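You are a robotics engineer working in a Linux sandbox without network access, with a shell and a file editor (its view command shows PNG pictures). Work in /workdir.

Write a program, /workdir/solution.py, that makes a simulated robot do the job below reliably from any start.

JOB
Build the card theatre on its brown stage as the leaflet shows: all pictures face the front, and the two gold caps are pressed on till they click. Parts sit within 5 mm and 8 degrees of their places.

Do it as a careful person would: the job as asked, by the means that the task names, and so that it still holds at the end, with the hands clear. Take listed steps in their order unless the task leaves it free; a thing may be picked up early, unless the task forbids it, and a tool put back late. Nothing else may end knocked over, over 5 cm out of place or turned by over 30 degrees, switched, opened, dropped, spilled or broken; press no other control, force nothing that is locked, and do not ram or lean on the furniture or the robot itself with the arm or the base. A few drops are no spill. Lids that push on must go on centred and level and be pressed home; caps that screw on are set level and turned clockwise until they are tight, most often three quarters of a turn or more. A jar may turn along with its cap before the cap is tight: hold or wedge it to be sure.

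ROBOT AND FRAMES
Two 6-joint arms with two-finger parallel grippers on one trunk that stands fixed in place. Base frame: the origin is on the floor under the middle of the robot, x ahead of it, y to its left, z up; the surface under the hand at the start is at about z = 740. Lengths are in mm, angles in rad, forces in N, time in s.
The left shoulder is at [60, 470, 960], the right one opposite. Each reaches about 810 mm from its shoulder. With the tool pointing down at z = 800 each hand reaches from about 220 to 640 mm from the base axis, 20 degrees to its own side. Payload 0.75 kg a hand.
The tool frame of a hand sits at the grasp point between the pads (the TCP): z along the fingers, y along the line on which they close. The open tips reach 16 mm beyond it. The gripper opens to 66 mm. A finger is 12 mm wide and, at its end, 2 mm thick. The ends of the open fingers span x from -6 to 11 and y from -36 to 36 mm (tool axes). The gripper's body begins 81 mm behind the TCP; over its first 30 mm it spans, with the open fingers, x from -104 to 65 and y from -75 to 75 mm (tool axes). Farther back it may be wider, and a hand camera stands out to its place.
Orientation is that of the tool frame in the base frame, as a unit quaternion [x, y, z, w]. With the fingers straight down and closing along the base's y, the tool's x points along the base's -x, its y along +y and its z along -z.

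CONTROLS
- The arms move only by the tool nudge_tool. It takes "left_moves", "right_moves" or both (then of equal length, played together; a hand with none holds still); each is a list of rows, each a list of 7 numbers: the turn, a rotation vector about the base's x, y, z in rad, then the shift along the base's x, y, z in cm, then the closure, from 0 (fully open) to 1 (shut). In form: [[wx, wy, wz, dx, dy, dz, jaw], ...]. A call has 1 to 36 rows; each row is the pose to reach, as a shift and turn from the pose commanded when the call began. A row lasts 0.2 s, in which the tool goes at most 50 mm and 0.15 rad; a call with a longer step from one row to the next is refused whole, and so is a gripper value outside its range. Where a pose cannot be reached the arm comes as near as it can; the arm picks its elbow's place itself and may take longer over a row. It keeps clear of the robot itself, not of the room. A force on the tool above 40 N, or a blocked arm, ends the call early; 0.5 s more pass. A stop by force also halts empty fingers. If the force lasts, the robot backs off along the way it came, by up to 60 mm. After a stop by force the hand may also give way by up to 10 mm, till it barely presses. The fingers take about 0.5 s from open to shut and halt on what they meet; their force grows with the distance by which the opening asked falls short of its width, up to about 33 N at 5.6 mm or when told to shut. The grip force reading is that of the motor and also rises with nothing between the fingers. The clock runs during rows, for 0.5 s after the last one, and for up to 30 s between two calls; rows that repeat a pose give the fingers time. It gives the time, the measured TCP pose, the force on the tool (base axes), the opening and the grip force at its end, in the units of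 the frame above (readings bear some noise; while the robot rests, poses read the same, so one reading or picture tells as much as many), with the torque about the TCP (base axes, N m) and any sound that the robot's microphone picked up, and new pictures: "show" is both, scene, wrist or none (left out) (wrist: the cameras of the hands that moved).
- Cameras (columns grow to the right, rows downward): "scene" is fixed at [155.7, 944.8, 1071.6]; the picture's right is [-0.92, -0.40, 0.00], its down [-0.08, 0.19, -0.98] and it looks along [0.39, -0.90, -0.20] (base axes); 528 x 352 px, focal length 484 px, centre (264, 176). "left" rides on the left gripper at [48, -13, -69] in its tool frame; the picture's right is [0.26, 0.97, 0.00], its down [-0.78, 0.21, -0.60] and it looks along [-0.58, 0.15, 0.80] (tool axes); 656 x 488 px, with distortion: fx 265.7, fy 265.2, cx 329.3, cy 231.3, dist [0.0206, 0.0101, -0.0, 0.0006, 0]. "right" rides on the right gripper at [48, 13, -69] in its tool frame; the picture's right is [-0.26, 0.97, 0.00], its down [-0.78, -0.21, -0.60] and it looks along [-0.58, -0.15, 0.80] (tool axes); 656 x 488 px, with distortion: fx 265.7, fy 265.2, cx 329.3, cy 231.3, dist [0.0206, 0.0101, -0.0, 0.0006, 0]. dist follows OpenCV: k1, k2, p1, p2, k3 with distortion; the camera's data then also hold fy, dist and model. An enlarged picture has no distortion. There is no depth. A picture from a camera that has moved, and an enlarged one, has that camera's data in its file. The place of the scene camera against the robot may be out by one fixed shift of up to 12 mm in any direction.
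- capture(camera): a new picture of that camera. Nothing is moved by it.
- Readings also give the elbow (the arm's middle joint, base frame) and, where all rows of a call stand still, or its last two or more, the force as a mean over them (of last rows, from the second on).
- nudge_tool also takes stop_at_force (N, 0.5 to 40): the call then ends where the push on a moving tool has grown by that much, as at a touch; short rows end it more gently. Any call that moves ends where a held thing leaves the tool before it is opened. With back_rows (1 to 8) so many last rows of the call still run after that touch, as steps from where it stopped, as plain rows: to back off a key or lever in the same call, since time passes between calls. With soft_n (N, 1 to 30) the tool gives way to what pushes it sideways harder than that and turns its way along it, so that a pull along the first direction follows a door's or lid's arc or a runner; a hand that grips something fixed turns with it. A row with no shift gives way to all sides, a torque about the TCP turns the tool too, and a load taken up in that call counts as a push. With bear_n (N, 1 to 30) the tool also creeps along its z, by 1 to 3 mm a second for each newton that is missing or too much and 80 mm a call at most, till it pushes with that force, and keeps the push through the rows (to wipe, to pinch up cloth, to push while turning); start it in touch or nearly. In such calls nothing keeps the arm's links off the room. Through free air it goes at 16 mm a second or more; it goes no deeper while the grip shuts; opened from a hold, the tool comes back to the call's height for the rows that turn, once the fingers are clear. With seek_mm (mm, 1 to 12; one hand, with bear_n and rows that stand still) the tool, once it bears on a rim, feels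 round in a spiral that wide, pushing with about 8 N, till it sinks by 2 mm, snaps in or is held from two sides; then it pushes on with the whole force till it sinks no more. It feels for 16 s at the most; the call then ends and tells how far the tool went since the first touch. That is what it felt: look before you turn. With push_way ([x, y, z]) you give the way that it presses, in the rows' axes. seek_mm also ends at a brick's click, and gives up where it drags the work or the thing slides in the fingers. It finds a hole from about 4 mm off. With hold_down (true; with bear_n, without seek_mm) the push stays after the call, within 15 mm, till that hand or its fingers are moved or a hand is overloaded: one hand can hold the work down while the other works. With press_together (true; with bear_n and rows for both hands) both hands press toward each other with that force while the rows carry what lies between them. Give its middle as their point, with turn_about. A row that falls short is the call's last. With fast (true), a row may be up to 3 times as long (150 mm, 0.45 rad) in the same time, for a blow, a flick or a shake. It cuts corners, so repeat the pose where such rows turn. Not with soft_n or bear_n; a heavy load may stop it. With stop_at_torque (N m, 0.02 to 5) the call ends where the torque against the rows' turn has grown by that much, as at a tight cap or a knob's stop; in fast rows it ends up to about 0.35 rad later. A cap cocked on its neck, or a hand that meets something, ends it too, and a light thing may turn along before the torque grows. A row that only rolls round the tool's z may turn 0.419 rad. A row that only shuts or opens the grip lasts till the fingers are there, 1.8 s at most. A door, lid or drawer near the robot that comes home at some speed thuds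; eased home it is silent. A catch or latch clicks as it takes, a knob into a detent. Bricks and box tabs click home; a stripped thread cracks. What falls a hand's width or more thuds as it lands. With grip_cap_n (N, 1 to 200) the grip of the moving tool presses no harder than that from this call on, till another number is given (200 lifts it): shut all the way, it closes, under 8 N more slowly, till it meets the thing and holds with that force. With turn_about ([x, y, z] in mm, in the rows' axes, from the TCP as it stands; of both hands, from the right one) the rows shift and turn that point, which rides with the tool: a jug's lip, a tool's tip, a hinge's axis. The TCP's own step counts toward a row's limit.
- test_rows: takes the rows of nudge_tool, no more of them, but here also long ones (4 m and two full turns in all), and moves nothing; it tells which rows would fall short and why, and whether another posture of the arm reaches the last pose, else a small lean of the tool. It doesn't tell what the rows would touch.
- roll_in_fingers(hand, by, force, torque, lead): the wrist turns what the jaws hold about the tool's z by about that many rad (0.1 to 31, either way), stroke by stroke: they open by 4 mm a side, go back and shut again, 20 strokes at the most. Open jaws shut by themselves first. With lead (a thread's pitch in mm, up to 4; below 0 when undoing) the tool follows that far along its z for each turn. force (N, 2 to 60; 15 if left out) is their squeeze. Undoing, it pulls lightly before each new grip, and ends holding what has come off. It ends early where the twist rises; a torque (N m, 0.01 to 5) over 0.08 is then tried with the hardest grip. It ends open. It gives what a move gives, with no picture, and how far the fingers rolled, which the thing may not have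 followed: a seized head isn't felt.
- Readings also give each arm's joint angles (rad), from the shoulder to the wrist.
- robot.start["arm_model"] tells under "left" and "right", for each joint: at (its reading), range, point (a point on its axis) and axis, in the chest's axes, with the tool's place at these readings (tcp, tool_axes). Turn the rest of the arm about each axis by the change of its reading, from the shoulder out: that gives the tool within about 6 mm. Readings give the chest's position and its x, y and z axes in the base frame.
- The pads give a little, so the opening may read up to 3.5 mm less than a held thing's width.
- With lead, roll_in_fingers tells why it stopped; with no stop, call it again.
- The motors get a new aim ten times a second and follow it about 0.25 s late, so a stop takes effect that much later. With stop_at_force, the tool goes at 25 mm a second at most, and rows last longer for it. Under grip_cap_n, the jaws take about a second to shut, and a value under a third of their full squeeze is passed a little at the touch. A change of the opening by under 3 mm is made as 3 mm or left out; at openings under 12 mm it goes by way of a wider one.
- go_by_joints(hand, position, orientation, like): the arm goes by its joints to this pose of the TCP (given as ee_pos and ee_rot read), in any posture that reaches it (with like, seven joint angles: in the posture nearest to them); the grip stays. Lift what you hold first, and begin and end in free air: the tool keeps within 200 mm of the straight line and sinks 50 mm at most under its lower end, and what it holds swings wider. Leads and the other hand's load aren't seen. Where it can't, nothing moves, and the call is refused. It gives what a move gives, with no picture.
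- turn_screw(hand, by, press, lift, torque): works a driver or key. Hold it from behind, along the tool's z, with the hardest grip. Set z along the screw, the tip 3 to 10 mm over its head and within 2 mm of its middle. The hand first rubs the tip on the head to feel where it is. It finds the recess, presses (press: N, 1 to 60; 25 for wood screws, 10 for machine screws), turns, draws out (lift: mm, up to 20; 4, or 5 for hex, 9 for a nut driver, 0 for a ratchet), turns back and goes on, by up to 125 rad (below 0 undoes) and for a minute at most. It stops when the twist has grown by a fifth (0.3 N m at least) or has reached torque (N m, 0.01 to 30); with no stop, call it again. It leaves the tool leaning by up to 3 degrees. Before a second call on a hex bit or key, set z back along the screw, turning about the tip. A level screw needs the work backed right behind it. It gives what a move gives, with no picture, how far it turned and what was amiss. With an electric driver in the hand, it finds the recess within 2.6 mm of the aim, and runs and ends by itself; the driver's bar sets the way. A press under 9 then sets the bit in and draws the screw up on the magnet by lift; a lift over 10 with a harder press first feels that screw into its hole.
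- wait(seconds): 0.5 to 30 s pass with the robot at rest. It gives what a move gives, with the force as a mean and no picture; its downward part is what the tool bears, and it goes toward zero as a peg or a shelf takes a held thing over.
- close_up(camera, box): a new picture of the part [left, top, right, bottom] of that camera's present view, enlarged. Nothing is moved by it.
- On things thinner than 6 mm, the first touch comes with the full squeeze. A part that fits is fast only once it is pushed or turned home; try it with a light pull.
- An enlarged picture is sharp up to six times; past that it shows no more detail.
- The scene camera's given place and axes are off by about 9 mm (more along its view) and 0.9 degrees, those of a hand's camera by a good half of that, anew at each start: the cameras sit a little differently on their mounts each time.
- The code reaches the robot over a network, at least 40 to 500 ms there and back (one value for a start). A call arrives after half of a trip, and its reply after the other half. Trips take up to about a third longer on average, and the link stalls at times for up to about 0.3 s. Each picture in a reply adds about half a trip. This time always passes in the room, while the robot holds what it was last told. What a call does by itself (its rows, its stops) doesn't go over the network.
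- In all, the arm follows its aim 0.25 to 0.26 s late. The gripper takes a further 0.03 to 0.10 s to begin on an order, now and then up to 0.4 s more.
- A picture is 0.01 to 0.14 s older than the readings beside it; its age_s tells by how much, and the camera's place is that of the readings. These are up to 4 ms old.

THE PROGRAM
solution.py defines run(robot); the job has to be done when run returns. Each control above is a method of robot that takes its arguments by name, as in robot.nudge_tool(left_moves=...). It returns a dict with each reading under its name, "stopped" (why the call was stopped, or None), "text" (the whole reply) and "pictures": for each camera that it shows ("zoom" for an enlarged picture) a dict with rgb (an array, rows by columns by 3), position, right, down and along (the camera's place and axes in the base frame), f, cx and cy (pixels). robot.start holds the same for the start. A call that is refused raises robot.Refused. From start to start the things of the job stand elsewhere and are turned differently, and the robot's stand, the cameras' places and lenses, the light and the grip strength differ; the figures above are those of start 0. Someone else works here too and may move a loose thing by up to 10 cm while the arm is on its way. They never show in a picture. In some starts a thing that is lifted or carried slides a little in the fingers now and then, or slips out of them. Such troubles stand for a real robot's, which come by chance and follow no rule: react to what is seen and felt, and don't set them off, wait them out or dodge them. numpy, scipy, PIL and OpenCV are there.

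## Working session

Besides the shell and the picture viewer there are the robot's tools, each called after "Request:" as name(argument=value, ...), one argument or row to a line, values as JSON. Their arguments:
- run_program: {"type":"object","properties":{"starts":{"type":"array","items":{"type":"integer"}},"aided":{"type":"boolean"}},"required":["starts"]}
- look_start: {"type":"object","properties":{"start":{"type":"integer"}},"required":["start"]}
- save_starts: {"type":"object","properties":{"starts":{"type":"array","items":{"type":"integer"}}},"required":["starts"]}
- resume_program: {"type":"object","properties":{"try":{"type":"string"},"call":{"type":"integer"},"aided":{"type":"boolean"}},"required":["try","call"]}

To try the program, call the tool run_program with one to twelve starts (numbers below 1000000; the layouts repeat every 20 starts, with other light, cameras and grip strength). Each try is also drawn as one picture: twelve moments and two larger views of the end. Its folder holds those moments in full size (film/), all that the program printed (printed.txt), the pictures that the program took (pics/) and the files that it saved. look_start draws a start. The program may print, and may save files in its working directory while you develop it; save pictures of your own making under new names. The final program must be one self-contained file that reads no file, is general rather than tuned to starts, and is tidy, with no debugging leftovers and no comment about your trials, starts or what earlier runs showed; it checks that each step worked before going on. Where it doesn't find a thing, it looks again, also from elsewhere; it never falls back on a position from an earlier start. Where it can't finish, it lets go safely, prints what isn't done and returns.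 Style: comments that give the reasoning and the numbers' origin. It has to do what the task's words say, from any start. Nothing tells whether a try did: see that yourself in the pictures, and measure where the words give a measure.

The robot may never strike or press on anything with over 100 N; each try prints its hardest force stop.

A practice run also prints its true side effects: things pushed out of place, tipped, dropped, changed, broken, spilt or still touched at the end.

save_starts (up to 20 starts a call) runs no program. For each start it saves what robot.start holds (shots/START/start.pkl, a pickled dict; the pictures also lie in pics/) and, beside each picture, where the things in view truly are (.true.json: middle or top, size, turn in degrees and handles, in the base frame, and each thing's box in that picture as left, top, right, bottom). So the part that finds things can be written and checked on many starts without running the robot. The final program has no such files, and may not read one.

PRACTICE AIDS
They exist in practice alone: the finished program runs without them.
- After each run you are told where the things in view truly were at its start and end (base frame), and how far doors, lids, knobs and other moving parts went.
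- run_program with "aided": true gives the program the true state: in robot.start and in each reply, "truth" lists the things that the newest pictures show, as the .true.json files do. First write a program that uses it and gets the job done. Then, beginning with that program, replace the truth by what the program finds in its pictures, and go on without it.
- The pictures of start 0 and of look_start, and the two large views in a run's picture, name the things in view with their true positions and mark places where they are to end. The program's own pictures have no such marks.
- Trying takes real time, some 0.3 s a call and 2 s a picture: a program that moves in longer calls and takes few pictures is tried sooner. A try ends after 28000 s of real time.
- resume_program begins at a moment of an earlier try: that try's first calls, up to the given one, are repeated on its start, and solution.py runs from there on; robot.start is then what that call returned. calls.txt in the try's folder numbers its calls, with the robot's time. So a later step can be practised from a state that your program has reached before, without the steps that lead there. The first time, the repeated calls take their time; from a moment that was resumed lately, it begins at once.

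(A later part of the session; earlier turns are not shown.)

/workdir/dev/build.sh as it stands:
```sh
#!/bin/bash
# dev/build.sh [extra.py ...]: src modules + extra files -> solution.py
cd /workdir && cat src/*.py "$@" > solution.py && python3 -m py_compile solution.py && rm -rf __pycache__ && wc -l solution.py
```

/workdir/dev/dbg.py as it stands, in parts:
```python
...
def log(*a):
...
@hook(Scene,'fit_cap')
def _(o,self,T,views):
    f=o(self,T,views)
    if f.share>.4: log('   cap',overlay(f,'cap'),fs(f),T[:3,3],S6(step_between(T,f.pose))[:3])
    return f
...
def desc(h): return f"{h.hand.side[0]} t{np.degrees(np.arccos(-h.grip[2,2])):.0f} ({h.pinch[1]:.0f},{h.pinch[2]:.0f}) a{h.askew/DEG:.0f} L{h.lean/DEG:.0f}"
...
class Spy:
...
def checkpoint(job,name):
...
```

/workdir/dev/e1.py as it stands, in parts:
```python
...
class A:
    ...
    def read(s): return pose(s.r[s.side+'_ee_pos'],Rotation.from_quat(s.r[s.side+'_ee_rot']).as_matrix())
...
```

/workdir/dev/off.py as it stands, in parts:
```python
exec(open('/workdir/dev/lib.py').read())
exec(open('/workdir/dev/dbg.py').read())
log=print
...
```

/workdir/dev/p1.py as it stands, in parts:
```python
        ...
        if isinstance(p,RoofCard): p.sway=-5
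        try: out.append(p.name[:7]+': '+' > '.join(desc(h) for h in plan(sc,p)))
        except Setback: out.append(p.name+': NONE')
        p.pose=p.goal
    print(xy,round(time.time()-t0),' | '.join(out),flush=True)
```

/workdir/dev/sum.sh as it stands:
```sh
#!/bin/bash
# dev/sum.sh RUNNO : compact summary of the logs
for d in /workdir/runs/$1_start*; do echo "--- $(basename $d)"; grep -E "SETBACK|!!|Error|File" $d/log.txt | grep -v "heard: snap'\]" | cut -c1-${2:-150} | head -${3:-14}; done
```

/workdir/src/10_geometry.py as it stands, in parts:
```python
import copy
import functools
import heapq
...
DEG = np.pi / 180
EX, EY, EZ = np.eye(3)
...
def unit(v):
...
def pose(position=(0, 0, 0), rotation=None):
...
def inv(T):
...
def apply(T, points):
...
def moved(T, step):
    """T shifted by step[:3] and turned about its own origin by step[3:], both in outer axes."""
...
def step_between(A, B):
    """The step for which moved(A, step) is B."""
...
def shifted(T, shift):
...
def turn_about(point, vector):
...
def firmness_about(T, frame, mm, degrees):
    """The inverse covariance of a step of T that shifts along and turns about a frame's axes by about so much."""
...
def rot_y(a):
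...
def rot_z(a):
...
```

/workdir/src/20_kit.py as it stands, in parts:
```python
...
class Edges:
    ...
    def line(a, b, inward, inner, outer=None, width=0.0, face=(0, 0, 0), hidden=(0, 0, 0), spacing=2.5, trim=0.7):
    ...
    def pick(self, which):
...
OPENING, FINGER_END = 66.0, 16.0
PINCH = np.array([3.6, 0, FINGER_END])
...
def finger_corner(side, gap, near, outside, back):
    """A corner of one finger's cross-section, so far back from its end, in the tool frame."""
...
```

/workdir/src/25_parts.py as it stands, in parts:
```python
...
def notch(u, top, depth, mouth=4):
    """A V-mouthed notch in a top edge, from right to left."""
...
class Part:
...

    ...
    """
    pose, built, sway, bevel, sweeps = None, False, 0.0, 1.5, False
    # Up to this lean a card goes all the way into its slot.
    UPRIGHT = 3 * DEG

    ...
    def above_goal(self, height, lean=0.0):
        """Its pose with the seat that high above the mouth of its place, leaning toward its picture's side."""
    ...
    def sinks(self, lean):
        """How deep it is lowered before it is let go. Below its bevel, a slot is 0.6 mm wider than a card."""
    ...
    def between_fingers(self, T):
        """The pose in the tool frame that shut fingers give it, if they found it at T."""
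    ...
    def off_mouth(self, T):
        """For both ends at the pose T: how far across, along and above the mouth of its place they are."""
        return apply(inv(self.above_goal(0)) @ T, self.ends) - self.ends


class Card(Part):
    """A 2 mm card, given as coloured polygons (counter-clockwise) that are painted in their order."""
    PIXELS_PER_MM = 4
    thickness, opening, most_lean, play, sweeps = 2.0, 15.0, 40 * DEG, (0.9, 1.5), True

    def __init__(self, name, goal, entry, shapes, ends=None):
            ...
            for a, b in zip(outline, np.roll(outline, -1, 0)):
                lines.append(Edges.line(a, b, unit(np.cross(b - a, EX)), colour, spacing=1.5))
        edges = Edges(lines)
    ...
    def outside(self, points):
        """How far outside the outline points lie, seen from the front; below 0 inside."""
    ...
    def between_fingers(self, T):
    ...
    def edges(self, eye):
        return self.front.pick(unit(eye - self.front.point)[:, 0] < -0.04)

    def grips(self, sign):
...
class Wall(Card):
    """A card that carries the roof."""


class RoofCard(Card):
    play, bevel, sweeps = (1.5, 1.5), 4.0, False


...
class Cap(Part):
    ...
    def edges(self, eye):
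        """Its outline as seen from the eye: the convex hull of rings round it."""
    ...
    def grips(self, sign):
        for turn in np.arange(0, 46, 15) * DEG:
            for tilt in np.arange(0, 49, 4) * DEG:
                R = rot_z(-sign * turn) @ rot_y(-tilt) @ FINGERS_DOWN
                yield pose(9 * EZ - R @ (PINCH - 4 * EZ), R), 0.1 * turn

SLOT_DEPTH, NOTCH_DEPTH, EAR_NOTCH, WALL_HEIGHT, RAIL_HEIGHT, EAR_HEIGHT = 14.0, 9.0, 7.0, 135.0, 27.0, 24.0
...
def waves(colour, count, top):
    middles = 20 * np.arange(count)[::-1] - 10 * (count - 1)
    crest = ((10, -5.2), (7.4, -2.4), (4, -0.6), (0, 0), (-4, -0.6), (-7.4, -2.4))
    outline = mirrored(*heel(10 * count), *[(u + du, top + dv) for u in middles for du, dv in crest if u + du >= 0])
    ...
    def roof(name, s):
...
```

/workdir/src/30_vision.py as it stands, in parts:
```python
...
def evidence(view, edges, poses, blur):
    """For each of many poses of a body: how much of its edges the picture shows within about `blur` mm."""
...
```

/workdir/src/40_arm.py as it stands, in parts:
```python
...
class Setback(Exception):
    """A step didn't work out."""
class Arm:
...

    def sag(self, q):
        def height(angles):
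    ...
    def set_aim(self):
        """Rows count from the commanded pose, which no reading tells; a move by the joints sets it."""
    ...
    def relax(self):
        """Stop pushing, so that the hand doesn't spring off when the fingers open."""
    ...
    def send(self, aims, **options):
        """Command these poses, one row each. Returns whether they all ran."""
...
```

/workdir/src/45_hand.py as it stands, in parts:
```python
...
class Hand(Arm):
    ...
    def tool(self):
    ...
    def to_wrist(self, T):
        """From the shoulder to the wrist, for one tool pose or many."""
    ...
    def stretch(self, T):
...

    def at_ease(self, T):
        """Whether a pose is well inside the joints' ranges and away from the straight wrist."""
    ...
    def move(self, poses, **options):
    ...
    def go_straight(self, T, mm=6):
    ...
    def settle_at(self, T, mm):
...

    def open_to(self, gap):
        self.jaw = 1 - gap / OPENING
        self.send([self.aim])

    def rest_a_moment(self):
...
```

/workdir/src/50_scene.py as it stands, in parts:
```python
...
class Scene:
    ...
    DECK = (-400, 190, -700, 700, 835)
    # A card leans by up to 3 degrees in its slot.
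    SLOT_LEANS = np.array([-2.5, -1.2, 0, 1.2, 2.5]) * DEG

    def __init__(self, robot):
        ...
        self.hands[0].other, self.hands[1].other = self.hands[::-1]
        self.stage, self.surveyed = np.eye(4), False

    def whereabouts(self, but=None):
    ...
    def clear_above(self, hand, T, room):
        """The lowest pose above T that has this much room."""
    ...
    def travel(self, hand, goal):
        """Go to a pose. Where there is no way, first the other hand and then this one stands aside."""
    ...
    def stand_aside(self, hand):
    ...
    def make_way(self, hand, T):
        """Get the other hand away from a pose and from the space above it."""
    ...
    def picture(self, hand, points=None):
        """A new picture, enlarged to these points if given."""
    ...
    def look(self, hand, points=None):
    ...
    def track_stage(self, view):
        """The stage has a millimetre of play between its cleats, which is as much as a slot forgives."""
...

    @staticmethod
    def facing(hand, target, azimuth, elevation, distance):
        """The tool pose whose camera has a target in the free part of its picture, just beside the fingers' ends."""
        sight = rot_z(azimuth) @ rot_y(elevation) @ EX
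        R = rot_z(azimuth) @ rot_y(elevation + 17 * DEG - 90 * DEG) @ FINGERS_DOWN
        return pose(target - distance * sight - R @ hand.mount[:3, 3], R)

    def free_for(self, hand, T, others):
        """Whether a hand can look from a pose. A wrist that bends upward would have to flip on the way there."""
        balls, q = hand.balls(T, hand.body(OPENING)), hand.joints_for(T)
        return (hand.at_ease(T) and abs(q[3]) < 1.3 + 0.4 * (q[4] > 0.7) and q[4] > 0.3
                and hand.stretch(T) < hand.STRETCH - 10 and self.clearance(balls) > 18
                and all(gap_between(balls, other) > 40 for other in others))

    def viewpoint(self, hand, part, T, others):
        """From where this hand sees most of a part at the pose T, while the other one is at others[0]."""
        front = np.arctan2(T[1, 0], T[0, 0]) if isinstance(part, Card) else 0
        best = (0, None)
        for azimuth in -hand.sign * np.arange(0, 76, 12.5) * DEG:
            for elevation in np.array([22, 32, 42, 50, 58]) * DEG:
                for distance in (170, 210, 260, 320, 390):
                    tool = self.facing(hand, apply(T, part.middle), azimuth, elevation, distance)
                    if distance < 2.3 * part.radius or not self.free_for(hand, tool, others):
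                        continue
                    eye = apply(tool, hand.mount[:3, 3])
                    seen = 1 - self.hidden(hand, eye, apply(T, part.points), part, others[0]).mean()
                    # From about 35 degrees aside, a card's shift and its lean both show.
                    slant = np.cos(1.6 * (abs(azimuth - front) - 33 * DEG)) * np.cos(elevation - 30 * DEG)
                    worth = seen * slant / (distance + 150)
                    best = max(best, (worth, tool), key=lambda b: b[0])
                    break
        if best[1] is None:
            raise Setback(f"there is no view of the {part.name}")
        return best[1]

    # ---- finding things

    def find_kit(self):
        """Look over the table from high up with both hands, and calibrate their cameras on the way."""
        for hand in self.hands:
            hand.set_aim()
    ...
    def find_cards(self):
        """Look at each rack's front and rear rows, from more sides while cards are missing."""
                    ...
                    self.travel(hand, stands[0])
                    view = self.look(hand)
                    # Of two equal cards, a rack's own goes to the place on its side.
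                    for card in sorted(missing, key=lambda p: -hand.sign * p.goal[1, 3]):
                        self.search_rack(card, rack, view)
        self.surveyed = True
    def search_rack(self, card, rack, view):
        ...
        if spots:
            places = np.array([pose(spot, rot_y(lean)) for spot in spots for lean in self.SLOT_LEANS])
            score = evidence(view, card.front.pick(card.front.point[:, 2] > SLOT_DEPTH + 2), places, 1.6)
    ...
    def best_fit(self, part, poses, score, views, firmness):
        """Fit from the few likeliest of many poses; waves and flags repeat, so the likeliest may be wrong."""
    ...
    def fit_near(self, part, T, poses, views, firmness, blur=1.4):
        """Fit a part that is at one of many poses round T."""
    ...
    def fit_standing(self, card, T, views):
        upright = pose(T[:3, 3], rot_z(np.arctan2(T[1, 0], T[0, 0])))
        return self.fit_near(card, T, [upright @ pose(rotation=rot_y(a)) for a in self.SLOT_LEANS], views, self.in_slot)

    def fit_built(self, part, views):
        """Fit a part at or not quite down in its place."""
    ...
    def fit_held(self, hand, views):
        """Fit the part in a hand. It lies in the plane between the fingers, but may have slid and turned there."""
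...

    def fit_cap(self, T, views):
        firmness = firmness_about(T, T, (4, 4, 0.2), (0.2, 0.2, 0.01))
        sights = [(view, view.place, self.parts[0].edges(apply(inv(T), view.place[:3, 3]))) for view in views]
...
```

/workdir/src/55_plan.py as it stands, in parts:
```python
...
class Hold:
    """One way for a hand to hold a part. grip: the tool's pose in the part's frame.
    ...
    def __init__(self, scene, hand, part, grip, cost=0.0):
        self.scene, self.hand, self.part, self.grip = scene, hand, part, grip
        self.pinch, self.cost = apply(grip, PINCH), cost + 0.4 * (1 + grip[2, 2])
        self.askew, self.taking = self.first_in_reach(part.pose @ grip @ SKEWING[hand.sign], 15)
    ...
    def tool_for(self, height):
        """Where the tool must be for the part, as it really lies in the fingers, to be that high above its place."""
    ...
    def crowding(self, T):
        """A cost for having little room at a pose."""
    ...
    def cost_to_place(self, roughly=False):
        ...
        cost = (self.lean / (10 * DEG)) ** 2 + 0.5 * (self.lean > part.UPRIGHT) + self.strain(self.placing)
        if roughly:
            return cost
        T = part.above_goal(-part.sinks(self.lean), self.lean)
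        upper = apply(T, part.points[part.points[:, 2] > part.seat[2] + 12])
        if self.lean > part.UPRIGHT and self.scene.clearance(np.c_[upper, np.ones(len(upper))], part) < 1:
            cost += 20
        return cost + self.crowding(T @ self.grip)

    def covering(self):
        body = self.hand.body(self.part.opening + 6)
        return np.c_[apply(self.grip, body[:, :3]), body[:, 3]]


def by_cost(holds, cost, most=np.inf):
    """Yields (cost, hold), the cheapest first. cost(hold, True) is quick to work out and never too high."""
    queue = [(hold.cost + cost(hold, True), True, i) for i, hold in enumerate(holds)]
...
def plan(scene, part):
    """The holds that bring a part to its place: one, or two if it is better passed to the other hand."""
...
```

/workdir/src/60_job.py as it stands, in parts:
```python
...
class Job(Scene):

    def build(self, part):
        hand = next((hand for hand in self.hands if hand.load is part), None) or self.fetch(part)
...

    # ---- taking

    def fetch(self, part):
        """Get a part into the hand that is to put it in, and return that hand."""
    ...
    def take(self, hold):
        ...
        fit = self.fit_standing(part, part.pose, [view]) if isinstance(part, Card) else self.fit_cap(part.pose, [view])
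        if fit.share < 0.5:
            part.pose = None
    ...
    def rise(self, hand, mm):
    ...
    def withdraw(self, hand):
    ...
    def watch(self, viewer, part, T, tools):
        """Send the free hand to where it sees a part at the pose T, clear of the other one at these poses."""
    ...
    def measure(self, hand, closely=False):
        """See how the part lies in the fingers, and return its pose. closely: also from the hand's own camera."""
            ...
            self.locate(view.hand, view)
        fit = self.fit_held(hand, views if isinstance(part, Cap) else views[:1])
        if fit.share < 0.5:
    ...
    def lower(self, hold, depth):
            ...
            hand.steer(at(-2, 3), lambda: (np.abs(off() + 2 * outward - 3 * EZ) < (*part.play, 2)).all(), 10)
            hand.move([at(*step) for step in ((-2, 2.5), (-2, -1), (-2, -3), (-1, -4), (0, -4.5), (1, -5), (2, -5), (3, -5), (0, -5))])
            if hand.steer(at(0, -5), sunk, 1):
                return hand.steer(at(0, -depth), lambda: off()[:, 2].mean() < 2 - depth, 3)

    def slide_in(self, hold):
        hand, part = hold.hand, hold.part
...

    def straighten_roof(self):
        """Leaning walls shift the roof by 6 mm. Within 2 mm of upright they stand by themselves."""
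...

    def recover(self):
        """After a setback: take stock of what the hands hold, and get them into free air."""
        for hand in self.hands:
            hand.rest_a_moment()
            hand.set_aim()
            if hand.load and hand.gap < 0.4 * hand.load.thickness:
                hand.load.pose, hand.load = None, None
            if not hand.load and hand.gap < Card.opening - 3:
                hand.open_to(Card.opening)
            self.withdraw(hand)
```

```bash
cd /workdir && cat > /tmp/ed.py <<'E'
def edit(path,*pairs):
    s=open(path).read()
    for a,b in pairs:
        if isinstance(a,tuple):
            i=s.index(a[0]); j=s.index(a[1],i) if a[1] else len(s); s=s[:i]+b+s[j:]
        else:
            assert s.count(a)==1,(s.count(a),a); s=s.replace(a,b)
    open(path,'w').write(s)
E
cp /tmp/ed.py dev/ed.py; cat > /tmp/t.py <<'E'
exec(open('/workdir/dev/ed.py').read())
edit('/workdir/src/25_parts.py',
('''        return self.front.pick(unit(eye - self.front.point)[:, 0] < -0.04)
''','''        edges = self.front.pick(unit(eye - self.front.point)[:, 0] < -0.04)
        # The cut edge is pale. Where it shows beside a pale picture, the outline is that of the card's back.
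        merged = np.isnan(edges.outer[:, 0]) & (edges.inner[:, 1] > 200) & (edges.inner[:, 0] > edges.inner[:, 2])
        edges.point[merged & (((eye - edges.point) * edges.inward).sum(1) < 0), 0] = 1
        return edges
'''),
('for turn in np.arange(0, 46, 15) * DEG:','for turn in np.arange(-45, 91, 15) * DEG:'),
('R), 0.1 * turn','R), 0.3 * abs(turn - 15 * DEG)'))
edit('/workdir/src/45_hand.py',
('''    def at_ease(self, T):''','''    def swung_in(self, T):
        """T turned about the fingers' ends by as little as brings the wrist within reach."""
        for _ in range(60):
            if self.stretch(T) > self.STRETCH:
                T = turn_about(apply(T, PINCH), DEG * unit(np.cross(T[:3, 2], self.to_wrist(T)))) @ T
        return T

    def at_ease(self, T):'''),
('''    def open_to(self, gap):
        self.jaw = 1 - gap / OPENING
        self.send([self.aim])
''','''    def open_to(self, gap, **options):
        self.jaw = 1 - gap / OPENING
        self.send([self.aim], **options)
'''))
edit('/workdir/src/50_scene.py',
('''    # A card leans by up to 3 degrees in its slot.
    SLOT_LEANS = np.array([-2.5, -1.2, 0, 1.2, 2.5]) * DEG
''','''    # A card leans by up to 3 degrees in its slot, a rail by up to 5.
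    SLOT_LEANS = np.linspace(-5, 5, 9) * DEG
'''),
('''        self.stage, self.surveyed = np.eye(4), False
''','''        self.stage, self.surveyed, self.retrying = np.eye(4), False, False

    def whim(self):
        """0 at first, then a random number up to 1, so that a new attempt doesn't repeat the one that failed."""
        return self.rng.random() * self.retrying
'''),
('worth = seen * slant / (distance + 150)','worth = seen * slant / (distance + 150) * (1 + self.whim())'),
(('''            places = np.array([pose(spot, rot_y(lean))''','    @staticmethod\n    def in_slot'),
'''            places = np.array([pose(spot, rot_y(lean)) for spot in spots for lean in self.SLOT_LEANS[2:-2]])
            score = evidence(view, card.front.pick(card.front.point[:, 2] > SLOT_DEPTH + 2), places, 1.6)
            fit = self.best_fit(card, places, score, [view], self.in_slot)
            if score.max() > 0.06 and fit.share > 0.45 and fit.found > 20:
                fit = self.fit_standing(card, fit.pose, [self.picture(view.hand, apply(fit.pose, card.points))])
                if fit.share > 0.68 and fit.found > 60:
                    card.pose = fit.pose

'''),
(('''        upright = pose(T[:3, 3], rot_z(''','    def fit_built'),
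'''        return self.fit_near(card, T, [T @ turn_about(6 * EZ, a * EY) for a in self.SLOT_LEANS], views, self.in_slot)

'''),
('''    def fit_cap(self, T, views):
        firmness = firmness_about(T, T, (4, 4, 0.2), (0.2, 0.2, 0.01))''','''    def fit_cap(self, T, views, mm=(4, 4, 0.2)):
        firmness = firmness_about(T, T, mm, (0.2, 0.2, 0.01))'''))
edit('/workdir/src/55_plan.py',
('cost + 0.4 * (1 + grip[2, 2])','cost + 0.4 * (1 + grip[2, 2]) + 0.7 * scene.whim()'),
(('''        if roughly:
            return cost
        T = part''','    def covering'),
'''        if roughly:
            return cost
        return cost + 3 * self.overlap() + self.crowding(part.above_goal(-part.sinks(self.lean), self.lean) @ self.grip)

    def overlap(self):
        """By how many mm the leaning card would press on those in front of it, after they have given way."""
        T = shifted(self.part.above_goal(0, self.lean), -2 * EX)
        worst = 0
        for card in self.scene.parts:
            if card.built and card.sweeps and card.goal[0, 3] < T[0, 3]:
                points = apply(inv(T) @ card.goal @ pose(rotation=rot_y(-2.5 * DEG)), card.points)
                worst = (points[self.part.outside(points) < 0, 0] + card.thickness).max(initial=worst)
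        return worst

'''))
edit('/workdir/src/60_job.py',
(('    def build(self, part):','    # ---- taking'),
'''    def persist(self, step, *arguments):
        """Do a step, and after a setback try it again in another way."""
        for attempts_left in range(4, -1, -1):
            try:
                step(*arguments)
                self.retrying = False
                return
            except (Setback, self.robot.Refused) as trouble:
                if not attempts_left:
                    raise
                print(f"Trying again: {trouble}")
                self.retrying = True
                self.recover()

    def build(self, part):
        hand = next((hand for hand in self.hands if hand.load is part), None)
        # A setback may have come after the part went in.
        if not hand and part.pose is not None and part.in_place(part.pose):
            return self.check(part, min(self.hands, key=lambda hand: hand.stretch(part.goal)))
        hand = hand or self.fetch(part)
        if isinstance(part, Cap):
            self.press_on(hand)
            self.check(part, hand)
        else:
            self.slide_in(self.carry(hand))
            self.check(part, hand.other)

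'''),
(('''        view = self.look(hand)
        fit = self.fit_standing''','        if fit.share < 0.5:'),
'''        self.look(hand)
        views = [self.picture(hand, apply(part.pose, part.points))]
        fit = self.fit_standing(part, part.pose, views) if isinstance(part, Card) else self.fit_cap(part.pose, views)
'''),
('fit = self.fit_held(hand, views if isinstance(part, Cap) else views[:1])','fit = self.fit_held(hand, views[:1])'),
('''lambda: off()[:, 2].mean() < 2 - depth, 3)''','''lambda: -0.7 < off()[:, 2].mean() + depth < 0.3 * depth, 3)'''),
(('    def slide_in(self, hold):','    @staticmethod\n    def touching'),
'''    def gather_walls(self, hold):
        """Where the walls lean differently, a rail rests on its edge beside its notch. Drawn to and fro, it takes
        them along, and at the end of their play they lean alike."""
        hold.part.sway = 0.0
        start = hold.hand.tool[0, 3] - hold.tool_for(0)[0, 3]
        places = np.r_[np.linspace(start, 5, 8), np.linspace(5, -5, 10), np.linspace(-5, 0, 5)]
        hold.hand.move([shifted(hold.tool_for(-NOTCH_DEPTH - 5), x * EX) for x in places])
        hold.hand.settle_at(hold.tool_for(1.5 - hold.part.entry), 1.5)

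    def slide_in(self, hold):
        hand, part = hold.hand, hold.part
        depth = part.sinks(hold.lean)
        enough = NOTCH_DEPTH + 3 if isinstance(part, Rail) else depth / 2
        for _ in range(4):
            self.lower(hold, depth)
            off = part.off_mouth(self.measure(hand, True))
            if isinstance(part, Rail) and -enough < off[:, 2].max() < -part.bevel:
                self.gather_walls(hold)
                off = part.off_mouth(self.measure(hand, True))
            if off[:, 2].max() < -enough and np.abs(off[:, 0]).max() < 2 * part.play[0] + 1:
                break
            self.rise(hand, 7 - off[:, 2].min())
            self.measure(hand, True)
        else:
            raise Setback(f"the {part.name} doesn't go in")
        hand.relax()
        hand.load, part.pose = None, part.above_goal(-part.entry)
        if hold.lean > part.UPRIGHT and part.sweeps:
            self.push_upright(hand, part, hold.lean)
        else:
            hand.open_to(part.opening)
        self.withdraw(hand)

'''),
(('    @staticmethod\n    def touching','    def straighten_roof'),
'''    @staticmethod
    def push_upright(hand, card, lean):
        """A leaning card, its foot in the slot, slides in by itself as the front finger pushes it upright."""
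        gap, upright = 14 + 25 * lean, card.above_goal(-8, DEG)
        # The slot wedges the card; out of a firm grip it could spring away.
        hand.send([hand.aim] * 4, grip_cap_n=2)
        start = end = hand.tool
        finger = [finger_corner(-np.sign(start[0, 1]), gap, near, 0, back) for near in (0, 1) for back in range(0, 31, 3)]
        for _ in range(3):
            points = apply(inv(upright) @ end, finger)
            points = points[card.outside(points) < max(card.outside(points).min() + 3, 0)]
            end = hand.swung_in(shifted(end, -(1 + points[:, 0].max()) * EX))
        # The fingers open in steps, so that the front one never gets more than 3 mm ahead of the card.
        for share in np.linspace(0, 1, int(gap / 6) + 2)[1:]:
            hand.open_to(2 + share * (gap - 2))
            hand.go_straight(moved(start, share * step_between(start, end)), 3)
        hand.send([hand.aim], grip_cap_n=200)
        hand.settle_at(end, 1.5)

    def press_on(self, hand):
        """Set a cap on its peg, feeling for the hole, and press harder each time until it clicks."""
        cap = hand.load
        hold = Hold(self, hand, cap, inv(hand.grip))
        self.make_way(hand, hold.placing)
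        self.travel(hand, self.clear_above(hand, hold.tool_for(16), 8))
        for force in (16, 20, 24, 28):
            hand.go_straight(hold.tool_for(7), 5)
            view = self.look(hand)
            self.track_stage(view)
            fit = self.fit_cap(hand.tool @ hand.grip, [view], (1, 1, 1))
            if fit.share > 0.5:
                hand.grip = cap.between_fingers(inv(hand.tool) @ fit.pose)
            hand.settle_at(hold.tool_for(2), 1)
            hand.send([hand.aim] * 10, bear_n=force, seek_mm=5, push_way=[0, 0, -1])
            clicked = "snap" in hand.heard() or "click" in hand.heard()
            hand.set_aim()
            if clicked:
                hand.open_to(cap.opening)
                hand.load, cap.pose = None, cap.goal
                return self.rise(hand, 35)
        raise Setback(f"the {cap.name} doesn't click")

    def check(self, part, viewer):
        """See that a part is in its place. If it doesn't seem so, look again from elsewhere."""
        seen = None
        for again in range(3):
            if again:
                self.retrying = True
                self.stand_aside(viewer.other)
                self.watch(viewer, part, part.pose, [viewer.other.tool])
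            views = [self.look(viewer, apply(part.pose, part.points))]
            fit = self.fit_built(part, views) if isinstance(part, Card) else self.fit_cap(part.goal, views, (0.5, 0.5, 3))
            if fit.share > 0.6 and fit.found > 15:
                seen = fit.pose
                if part.in_place(seen):
                    part.pose, part.built = seen, True
                    return
        part.pose = seen
        raise Setback(f"the {part.name} isn't in its place")

'''),
(('    def recover(self):',None),
'''    def recover(self):
        """After a setback: take stock of what the hands hold, and get them into free air."""
        for hand in self.hands:
            hand.rest_a_moment()
            hand.set_aim()
            if hand.load and hand.gap < 0.4 * hand.load.thickness:
                hand.load.pose, hand.load = None, None
            if not hand.load:
                hand.open_to(min(max(hand.gap, Card.opening), OPENING), grip_cap_n=200)
            with contextlib.suppress(Setback):
                self.withdraw(hand)
'''))
edit('/workdir/src/10_geometry.py',('import copy\n','import contextlib\nimport copy\n'))
edit('/workdir/src/40_arm.py',('''    def sag(self, q):''','''    def heard(self):
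        return " ".join(line for line in self.reply["text"].splitlines() if line.startswith("heard"))

    def sag(self, q):'''))
edit('/workdir/src/25_parts.py',
('''        return apply(inv(self.above_goal(0)) @ T, self.ends) - self.ends
''','''        return apply(inv(self.above_goal(0)) @ T, self.ends) - self.ends

    def in_place(self, T):
        """The job allows 5 mm and 8 degrees; the rest is a margin for the error of a fit."""
        off = apply(T, self.middle) - apply(self.goal, self.middle)
        return (np.abs(off) < self.leeway).all() and np.linalg.norm(step_between(self.goal, T)[3:]) < 7 * DEG
'''),
('''    # Up to this lean''','''    leeway = (3.5, 3.5, 2.5)
    # Up to this lean'''),
('''    """A card that carries the roof."""
''','''    """A card that carries the roof. Walls and roof may sway until they are straightened at the end."""
    leeway = (10, 3.5, 2.5)
'''),
('''    play, bevel, sweeps = (1.5, 1.5), 4.0, False
''','''    play, bevel, sweeps, leeway = (1.5, 1.5), 4.0, False, Wall.leeway
'''))
edit('/workdir/dev/p1.py',("        p.pose=p.goal\n","        p.pose=p.goal; p.built=True\n"),("desc(h) for h in plan(sc,p)","desc(h)+(f' O{h.overlap():.1f}' if h.lean<1 and h.overlap() else '') for h in plan(sc,p)"))
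E
python3 /tmp/t.py && (timeout 550 python3 dev/p1.py "[(600,35)]" | tail -1 & timeout 550 python3 dev/p1.py "[(600,-65)]" | tail -1; wait)
```

```text
(600, -65) 28 right c: r t12 (0,5) a0 L0 | left ca: r t28 (0,5) a0 L0 | blue wa: l t24 (18,19) a0 L34 > r t56 (-22,23) ainf L0 | teal wa: r t32 (-11,26) a0 L19 | boat: r t40 (1,55) a0 L21 | frog: r t56 (-2,39) a0 L0 | duck: l t40 (5,36) a0 L25 > r t48 (-8,50) a11 L5 | left re: l t32 (10,61) a0 L23 | right r: r t24 (-4,48) a0 L9 | autumn : r t56 (-3,79) a0 L12 | blossom: l t48 (1,85) a0 L30 | backdro: l t64 (22,125) a16 L37 O32.4 > r t56 (-86,118) ainf L14 | arch: r t48 (-22,119) a17 L0 | right r: r t40 (1,21) a0 L0 | left ra: l t56 (36,23) a0 L0 | purple : l t40 (14,26) a3 Linf > r t56 (-52,25) ainf L11 | cream b: r t40 (-45,26) a1 L3
(600, 35) 29 right c: l t40 (-1,6) a0 L0 | left ca: l t20 (0,5) a0 L0 | blue wa: l t40 (-1,23) a0 L5 | teal wa: r t32 (-27,28) a0 L36 > l t40 (32,25) a29 L18 | boat: r t40 (-2,58) a0 L38 O0.3 > l t48 (7,47) ainf L27 | frog: r t48 (-3,38) a0 L14 | duck: l t48 (-11,45) a0 L6 | left re: l t24 (6,52) a0 L13 | right r: r t32 (7,56) a0 L21 | autumn : r t56 (-9,79) a0 L23 | blossom: l t56 (9,79) a0 L15 | backdro: l t56 (86,118) a18 L16 O2.1 | arch: r t56 (-38,122) a16 L0 | right r: r t56 (-3,23) a0 L0 | left ra: l t40 (6,21) a0 L0 | purple : l t48 (33,33) a1 L20 | cream b: r t40 (-14,26) a2 L28 > l t56 (20,25) ainf L2
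```

```bash
cd /workdir && cat > /tmp/t.py <<'E'
exec(open('/workdir/dev/ed.py').read())
edit('/workdir/src/60_job.py',
('''            hand.move([at(*step) for step in ((-2, 2.5), (-2, -1), (-2, -3), (-1, -4), (0, -4.5), (1, -5), (2, -5), (3, -5), (0, -5))])
''','''            hand.move([at(-2, height) for height in (2.5, -1, -3)] + [at(out, -5) for out in (-1, 0, 1, 2, 3, 1, 0, -1, 0)])
'''))
E
python3 /tmp/t.py; cat > dev/e10.py <<'E'
def go(job,parts,roof=True):
    try:
        for part in parts:
            if part.built: continue
            checkpoint(job,part.name)
            job.persist(job.build,part)
        if roof:
            checkpoint(job,'roof')
            job.persist(job.straighten_roof)
        for h in job.hands: job.stand_aside(h)
        log('DONE')
    except Exception: log(traceback.format_exc()[-700:])
def run(robot):
    job=Job(Spy(robot)); job.find_kit(); job.find_cards(); log([p.name for p in job.parts if p.pose is None])
    go(job,job.parts)
E
sed -i 's/grep -E "SETBACK|!!|Error|File"/grep -E "SETBACK|!!|Error|DONE"/' dev/sum.sh
cat > dev/e13.py <<'E'
def run(robot):
    job=Job(Spy(robot)); job.find_kit(); job.find_cards(); log([p.name for p in job.parts if p.pose is None])
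    go(job,job.parts[:2]+[job.parts[4]],False)
E
dev/build.sh dev/dbg.py dev/e10.py dev/e13.py
```

```text
2012 solution.py
```

Request:
run_program(
  starts=[15,3,2],
)

```text
start 15: the program ran to its end; ended at 75 s after 56 calls; force stops 0; side effects: th lamp1 is still touched; th lamp1 does not stay where it was left; picture: runs/028_start15/film.png
truly, at the start (base frame, mm): blue waves card middle [440.0, 352.0, 775.0], turned -90.0 degrees; teal waves card middle [440.0, -177.0, 779.0], turned -90.0 degrees; duck figure middle [440.0, 239.0, 790.0], turned -90.0 degrees; frog figure middle [440.0, -257.0, 787.0], turned -90.0 degrees; boat figure middle [440.0, -317.0, 797.0], turned -90.0 degrees; reeds card middle [495.0, 247.0, 800.0], turned -90.0 degrees; reeds card middle [495.0, -177.0, 800.0], turned -90.0 degrees; blossom tree middle [493.0, 347.0, 808.0], turned -90.0 degrees; autumn tree middle [493.0, -277.0, 808.0], turned -90.0 degrees; backdrop middle [658.0, 307.0, 827.0], turned -90.0 degrees; curtain arch middle [663.0, -237.0, 827.0], turned -90.0 degrees; roof rail middle [550.0, 307.0, 773.0], turned -90.0 degrees; roof rail middle [550.0, -237.0, 773.0], turned -90.0 degrees; purple bunting card middle [605.0, 307.0, 779.0], turned -90.0 degrees; cream bunting card middle [605.0, -237.0, 779.0], turned -90.0 degrees; footlight cap middle [425.0, 119.0, 765.0], turned -90.0 degrees
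truly, at the end (base frame, mm): blue waves card middle [440.0, 352.0, 775.0], turned -90.0 degrees; teal waves card middle [440.0, -177.0, 779.0], turned -90.0 degrees; duck figure middle [440.0, 239.0, 790.0], turned -90.0 degrees; frog figure middle [440.0, -257.0, 787.0], turned -90.0 degrees; boat figure middle [440.0, -317.0, 797.0], turned -90.0 degrees; reeds card middle [495.0, 247.0, 800.0], turned -90.0 degrees; reeds card middle [495.0, -177.0, 800.0], turned -90.0 degrees; blossom tree middle [493.0, 347.0, 808.0], turned -90.0 degrees; autumn tree middle [493.0, -277.0, 808.0], turned -90.0 degrees; backdrop middle [658.0, 307.0, 827.0], turned -90.0 degrees; curtain arch middle [663.0, -237.0, 827.0], turned -90.0 degrees; roof rail middle [550.0, 307.0, 773.0], turned -90.0 degrees; roof rail middle [550.0, -237.0, 773.0], turned -90.0 degrees; purple bunting card middle [605.0, 307.0, 779.0], turned -90.0 degrees; cream bunting card middle [605.0, -237.0, 779.0], turned -90.0 degrees; footlight cap middle [425.0, 119.0, 765.0], turned -90.0 degrees

start 3: the program ran to its end; ended at 72 s after 57 calls; force stops 0; side effects: th lamp1 is still touched; th lamp1 does not stay where it was left; picture: runs/028_start3/film.png
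truly, at the start (base frame, mm): blue waves card middle [490.0, 352.0, 775.0], turned -90.0 degrees; teal waves card middle [490.0, -177.0, 779.0], turned -90.0 degrees; duck figure middle [490.0, 239.0, 790.0], turned -90.0 degrees; frog figure middle [490.0, -257.0, 787.0], turned -90.0 degrees; boat figure middle [490.0, -317.0, 797.0], turned -90.0 degrees; reeds card middle [545.0, 247.0, 800.0], turned -90.0 degrees; reeds card middle [545.0, -177.0, 800.0], turned -90.0 degrees; blossom tree middle [543.0, 347.0, 808.0], turned -90.0 degrees; autumn tree middle [543.0, -277.0, 808.0], turned -90.0 degrees; backdrop middle [708.0, 307.0, 827.0], turned -90.0 degrees; curtain arch middle [713.0, -237.0, 827.0], turned -90.0 degrees; roof rail middle [600.0, 307.0, 773.0], turned -90.0 degrees; roof rail middle [600.0, -237.0, 773.0], turned -90.0 degrees; purple bunting card middle [655.0, 307.0, 779.0], turned -90.0 degrees; cream bunting card middle [655.0, -237.0, 779.0], turned -90.0 degrees; footlight cap middle [475.0, 119.0, 765.0], turned -90.0 degrees
truly, at the end (base frame, mm): blue waves card middle [490.0, 352.0, 775.0], turned -90.0 degrees; teal waves card middle [490.0, -177.0, 779.0], turned -90.0 degrees; duck figure middle [490.0, 239.0, 790.0], turned -90.0 degrees; frog figure middle [490.0, -257.0, 787.0], turned -90.0 degrees; boat figure middle [490.0, -317.0, 797.0], turned -90.0 degrees; reeds card middle [545.0, 247.0, 800.0], turned -90.0 degrees; reeds card middle [545.0, -177.0, 800.0], turned -90.0 degrees; blossom tree middle [543.0, 347.0, 808.0], turned -90.0 degrees; autumn tree middle [543.0, -277.0, 808.0], turned -90.0 degrees; backdrop middle [708.0, 307.0, 827.0], turned -90.0 degrees; curtain arch middle [713.0, -237.0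, 827.0], turned -90.0 degrees; roof rail middle [600.0, 307.0, 773.0], turned -90.0 degrees; roof rail middle [600.0, -237.0, 773.0], turned -90.0 degrees; purple bunting card middle [655.0, 307.0, 779.0], turned -90.0 degrees; cream bunting card middle [655.0, -237.0, 779.0], turned -90.0 degrees; footlight cap middle [475.0, 119.0, 765.0], turned -90.0 degrees

start 2: the program ran to its end; ended at 62 s after 55 calls; force stops 0; side effects: th lamp1 is still touched; picture: runs/028_start2/film.png
truly, at the start (base frame, mm): blue waves card middle [490.0, 252.0, 775.0], turned -90.0 degrees; teal waves card middle [490.0, -277.0, 779.0], turned -90.0 degrees; duck figure middle [490.0, 139.0, 790.0], turned -90.0 degrees; reeds card middle [545.0, 147.0, 800.0], turned -90.0 degrees; reeds card middle [545.0, -277.0, 800.0], turned -90.0 degrees; blossom tree middle [543.0, 247.0, 808.0], turned -90.0 degrees; autumn tree middle [543.0, -377.0, 808.0], turned -90.0 degrees; backdrop middle [708.0, 207.0, 827.0], turned -90.0 degrees; curtain arch middle [713.0, -337.0, 827.0], turned -90.0 degrees; roof rail middle [600.0, 207.0, 773.0], turned -90.0 degrees; roof rail middle [600.0, -337.0, 773.0], turned -90.0 degrees; purple bunting card middle [655.0, 207.0, 779.0], turned -90.0 degrees; cream bunting card middle [655.0, -337.0, 779.0], turned -90.0 degrees; footlight cap middle [460.0, 27.0, 765.0], turned 95.0 degrees; footlight cap middle [475.0, -138.0, 765.0], turned 69.0 degrees; theatre board middle [600.0, -65.0, 757.0], turned -90.0 degrees
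truly, at the end (base frame, mm): blue waves card middle [490.0, 252.0, 775.0], turned -90.0 degrees; duck figure middle [490.0, 139.0, 790.0], turned -90.0 degrees; reeds card middle [545.0, 147.0, 800.0], turned -90.0 degrees; reeds card middle [545.0, -277.0, 800.0], turned -90.0 degrees; blossom tree middle [543.0, 247.0, 808.0], turned -90.0 degrees; backdrop middle [708.0, 207.0, 827.0], turned -90.0 degrees; curtain arch middle [713.0, -337.0, 827.0], turned -90.0 degrees; roof rail middle [600.0, 207.0, 773.0], turned -90.0 degrees; roof rail middle [600.0, -337.0, 773.0], turned -90.0 degrees; purple bunting card middle [655.0, 207.0, 779.0], turned -90.0 degrees; cream bunting card middle [655.0, -337.0, 779.0], turned -90.0 degrees; footlight cap middle [540.0, -100.0, 789.0], turned 71.0 degrees; theatre board middle [600.0, -65.0, 757.0], turned -90.0 degrees; theatre stage middle [615.0, -65.0, 765.0], turned -90.0 degrees; theatre leaflet middle [944.0, -57.0, 873.0], turned -100.0 degrees
```

```bash
cd /workdir && head -2 runs/028_start2/printed.txt | cut -c1-300; grep -E "^\[|rack.* no " runs/028_start15/log.txt | cut -c1-100;  grep -E "rack.*FOUND" runs/028_start15/log.txt | sed 's/.*rack //; s/FOUND//; s/\[.*//' | tr '\n' ';'
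```

```text
      rack left rail no 0.62 61 0.66 [ -0.2 271.6   4.8] [ 0.2  9.6 -0.2]
      rack right rail no 0.86 47 0.87 [ -0.5 270.4   4.4] [ 0.2  9.6 -0.2]
      rack left rail no 0.83 41 1.00 [  -0.3 -270.7    4.7] [-0.1 10.1  0.1]
['right cap', 'left cap']
left reeds  0.52 271 0.96 ;blossom tree  0.91 216 0.99 ;duck  0.74 85 0.88 ;blue waves  0.30 68 0.72 ;backdrop  0.60 414 0.92 ;purple bunting  0.69 163 0.75 ;right reeds  0.54 297 0.95 ;autumn tree  0.77 220 1.00 ;frog  0.71 128 1.00 ;boat  0.66 129 0.99 ;teal waves  0.64 77 0.88 ;arch  0.71 535 1.00 ;cream bunting  0.33 148 0.80 ;left rail  0.79 110 0.96 ;right rail  0.91 109 0.93 ;
```

```bash
cd /workdir && tail -3 runs/028_start2/log.txt | cut -c1-300; grep -B1 "blue waves FOUND" runs/028_start15/log.txt | head -1;  n=$(grep -B1 "blue waves FOUND" runs/028_start15/log.txt | head -1 | sed 's/.*#//; s/ .*//'); m=$(grep "held" runs/027_start3/log.txt | sed -n 2p | sed 's/.*#//; s/ .*//'); rm -f /tmp/a.png; python3 -c "
import cv2,numpy as np,glob
a=cv2.imread(glob.glob('runs/028_start15/ov/%03d_*'%$n)[0]); b=cv2.imread(glob.glob('runs/027_start3/ov/%03d_*'%$m)[0])
cv2.imwrite('/tmp/a.png',np.hstack([a[::-1,::-1][130:560,150:850],b[::-1,::-1][130:560,150:850]]))"
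```

```text
                                         ~^^^^^^^^^^^^^^^^^^
TypeError: _() takes 4 positional arguments but 5 were given

   stand blue waves #6 ev0.30 68 0.72 [-0.2 -0.9  0.2  0.1  3.6 -0.1]
```

View /tmp/a.png

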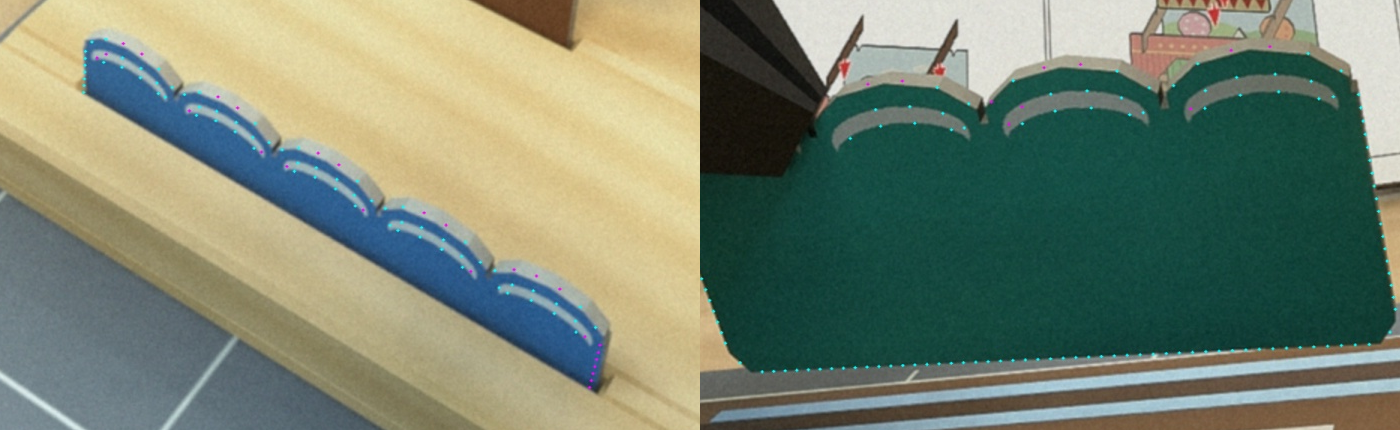

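```bash
cd /workdir && cat > /tmp/t.py <<'E'
exec(open('/workdir/dev/ed.py').read())
edit('/workdir/src/25_parts.py',
('crest = ((10, -5.2), (7.4, -2.4), (4, -0.6), (0, 0), (-4, -0.6), (-7.4, -2.4))','crest = ((10, -5.6), (8, -2.7), (3.1, -0.5), (-3.1, -0.5), (-8, -2.7))'),
('colour, spacing=1.5))','colour, spacing=1.2, trim=0.4))'))
edit('/workdir/src/50_scene.py',
('''        return self.fit_near(card, T, [T @ turn_about(6 * EZ, a * EY) for a in self.SLOT_LEANS], views, self.in_slot)
''','''        leans = self.SLOT_LEANS + np.arctan2(T[2, 0], T[2, 2])
        return self.fit_near(card, T, [T @ turn_about(6 * EZ, lean * EY) for lean in leans], views, self.in_slot)
'''),
('np.linspace(-5, 5, 9) * DEG','np.linspace(-2.5, 2.5, 5) * DEG'),('self.SLOT_LEANS[2:-2]','self.SLOT_LEANS'),(', a rail by up to 5.','.'),
('fit.share > 0.68 and fit.found > 60','fit.share > 0.65 and fit.found > 60'))
edit('/workdir/dev/dbg.py',('''def _(o,self,T,views):
    f=o(self,T,views)
''','''def _(o,self,T,views,*a):
    f=o(self,T,views,*a)
'''),('if f.share>.4:','if f.share>.5 or a:'))
E
python3 /tmp/t.py; dev/build.sh dev/dbg.py dev/e10.py dev/e13.py
```

```text
2013 solution.py
```

Request:
run_program(
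  starts=[3,2],
)

```text
start 3: the program ran to its end; ended at 616 s after 262 calls; force stops 0; side effects: th lamp0 is still touched; picture: runs/029_start3/film.png
truly, at the start (base frame, mm): blue waves card middle [490.0, 352.0, 775.0], turned -90.0 degrees; teal waves card middle [490.0, -177.0, 779.0], turned -90.0 degrees; duck figure middle [490.0, 239.0, 790.0], turned -90.0 degrees; frog figure middle [490.0, -257.0, 787.0], turned -90.0 degrees; boat figure middle [490.0, -317.0, 797.0], turned -90.0 degrees; reeds card middle [545.0, 247.0, 800.0], turned -90.0 degrees; reeds card middle [545.0, -177.0, 800.0], turned -90.0 degrees; blossom tree middle [543.0, 347.0, 808.0], turned -90.0 degrees; autumn tree middle [543.0, -277.0, 808.0], turned -90.0 degrees; backdrop middle [708.0, 307.0, 827.0], turned -90.0 degrees; curtain arch middle [713.0, -237.0, 827.0], turned -90.0 degrees; roof rail middle [600.0, 307.0, 773.0], turned -90.0 degrees; roof rail middle [600.0, -237.0, 773.0], turned -90.0 degrees; purple bunting card middle [655.0, 307.0, 779.0], turned -90.0 degrees; cream bunting card middle [655.0, -237.0, 779.0], turned -90.0 degrees; footlight cap middle [475.0, 119.0, 765.0], turned -90.0 degrees
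truly, at the end (base frame, mm): blue waves card middle [490.0, 352.0, 775.0], turned -90.0 degrees; teal waves card middle [490.0, -177.0, 779.0], turned -90.0 degrees; duck figure middle [490.0, 240.0, 790.0], turned -90.0 degrees; frog figure middle [490.0, -257.0, 787.0], turned -90.0 degrees; boat figure middle [490.0, -317.0, 797.0], turned -90.0 degrees; reeds card middle [545.0, 247.0, 800.0], turned -90.0 degrees; reeds card middle [545.0, -177.0, 800.0], turned -90.0 degrees; blossom tree middle [545.0, 347.0, 808.0], turned -90.0 degrees; autumn tree middle [545.0, -277.0, 808.0], turned -90.0 degrees; backdrop middle [710.0, 307.0, 827.0], turned -90.0 degrees; curtain arch middle [713.0, -237.0, 827.0], turned -90.0 degrees; roof rail middle [600.0, 307.0, 773.0], turned -90.0 degrees; roof rail middle [600.0, -237.0, 773.0], turned -90.0 degrees; purple bunting card middle [655.0, 307.0, 779.0], turned -90.0 degrees; cream bunting card middle [655.0, -237.0, 779.0], turned -90.0 degrees; footlight cap middle [537.0, 69.0, 784.0], turned -111.0 degrees
Trying again: the left cap doesn't click
Trying again: the left cap doesn't click
Trying again: the left cap doesn't click
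Trying again: the left cap doesn't click

start 2: the program ran to its end; ended at 533 s after 243 calls; force stops 0; side effects: th lamp1 is still touched; picture: runs/029_start2/film.png
truly, at the start (base frame, mm): blue waves card middle [490.0, 252.0, 775.0], turned -90.0 degrees; teal waves card middle [490.0, -277.0, 779.0], turned -90.0 degrees; duck figure middle [490.0, 139.0, 790.0], turned -90.0 degrees; reeds card middle [545.0, 147.0, 800.0], turned -90.0 degrees; reeds card middle [545.0, -277.0, 800.0], turned -90.0 degrees; blossom tree middle [543.0, 247.0, 808.0], turned -90.0 degrees; autumn tree middle [543.0, -377.0, 808.0], turned -90.0 degrees; backdrop middle [708.0, 207.0, 827.0], turned -90.0 degrees; curtain arch middle [713.0, -337.0, 827.0], turned -90.0 degrees; roof rail middle [600.0, 207.0, 773.0], turned -90.0 degrees; roof rail middle [600.0, -337.0, 773.0], turned -90.0 degrees; purple bunting card middle [655.0, 207.0, 779.0], turned -90.0 degrees; cream bunting card middle [655.0, -337.0, 779.0], turned -90.0 degrees; footlight cap middle [460.0, 27.0, 765.0], turned 95.0 degrees; footlight cap middle [475.0, -138.0, 765.0], turned 69.0 degrees; theatre board middle [600.0, -65.0, 757.0], turned -90.0 degrees
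truly, at the end (base frame, mm): blue waves card middle [490.0, 252.0, 775.0], turned -90.0 degrees; duck figure middle [490.0, 140.0, 790.0], turned -90.0 degrees; reeds card middle [545.0, 147.0, 800.0], turned -90.0 degrees; blossom tree middle [545.0, 247.0, 808.0], turned -90.0 degrees; backdrop middle [710.0, 207.0, 827.0], turned -90.0 degrees; curtain arch middle [713.0, -337.0, 827.0], turned -90.0 degrees; roof rail middle [600.0, 207.0, 773.0], turned -90.0 degrees; roof rail middle [600.0, -337.0, 773.0], turned -90.0 degrees; purple bunting card middle [655.0, 207.0, 779.0], turned -90.0 degrees; cream bunting card middle [655.0, -337.0, 779.0], turned -90.0 degrees; footlight cap middle [535.0, -103.0, 784.0], turned 68.0 degrees; theatre board middle [600.0, -65.0, 757.0], turned -90.0 degrees; theatre stage middle [615.0, -65.0, 765.0], turned -91.0 degrees; theatre leaflet middle [944.0, -57.0, 873.0], turned -100.0 degrees
Trying again: the right cap doesn't click
Trying again: the right cap doesn't click
Trying again: the right cap doesn't click
Trying again: the right cap doesn't click
```

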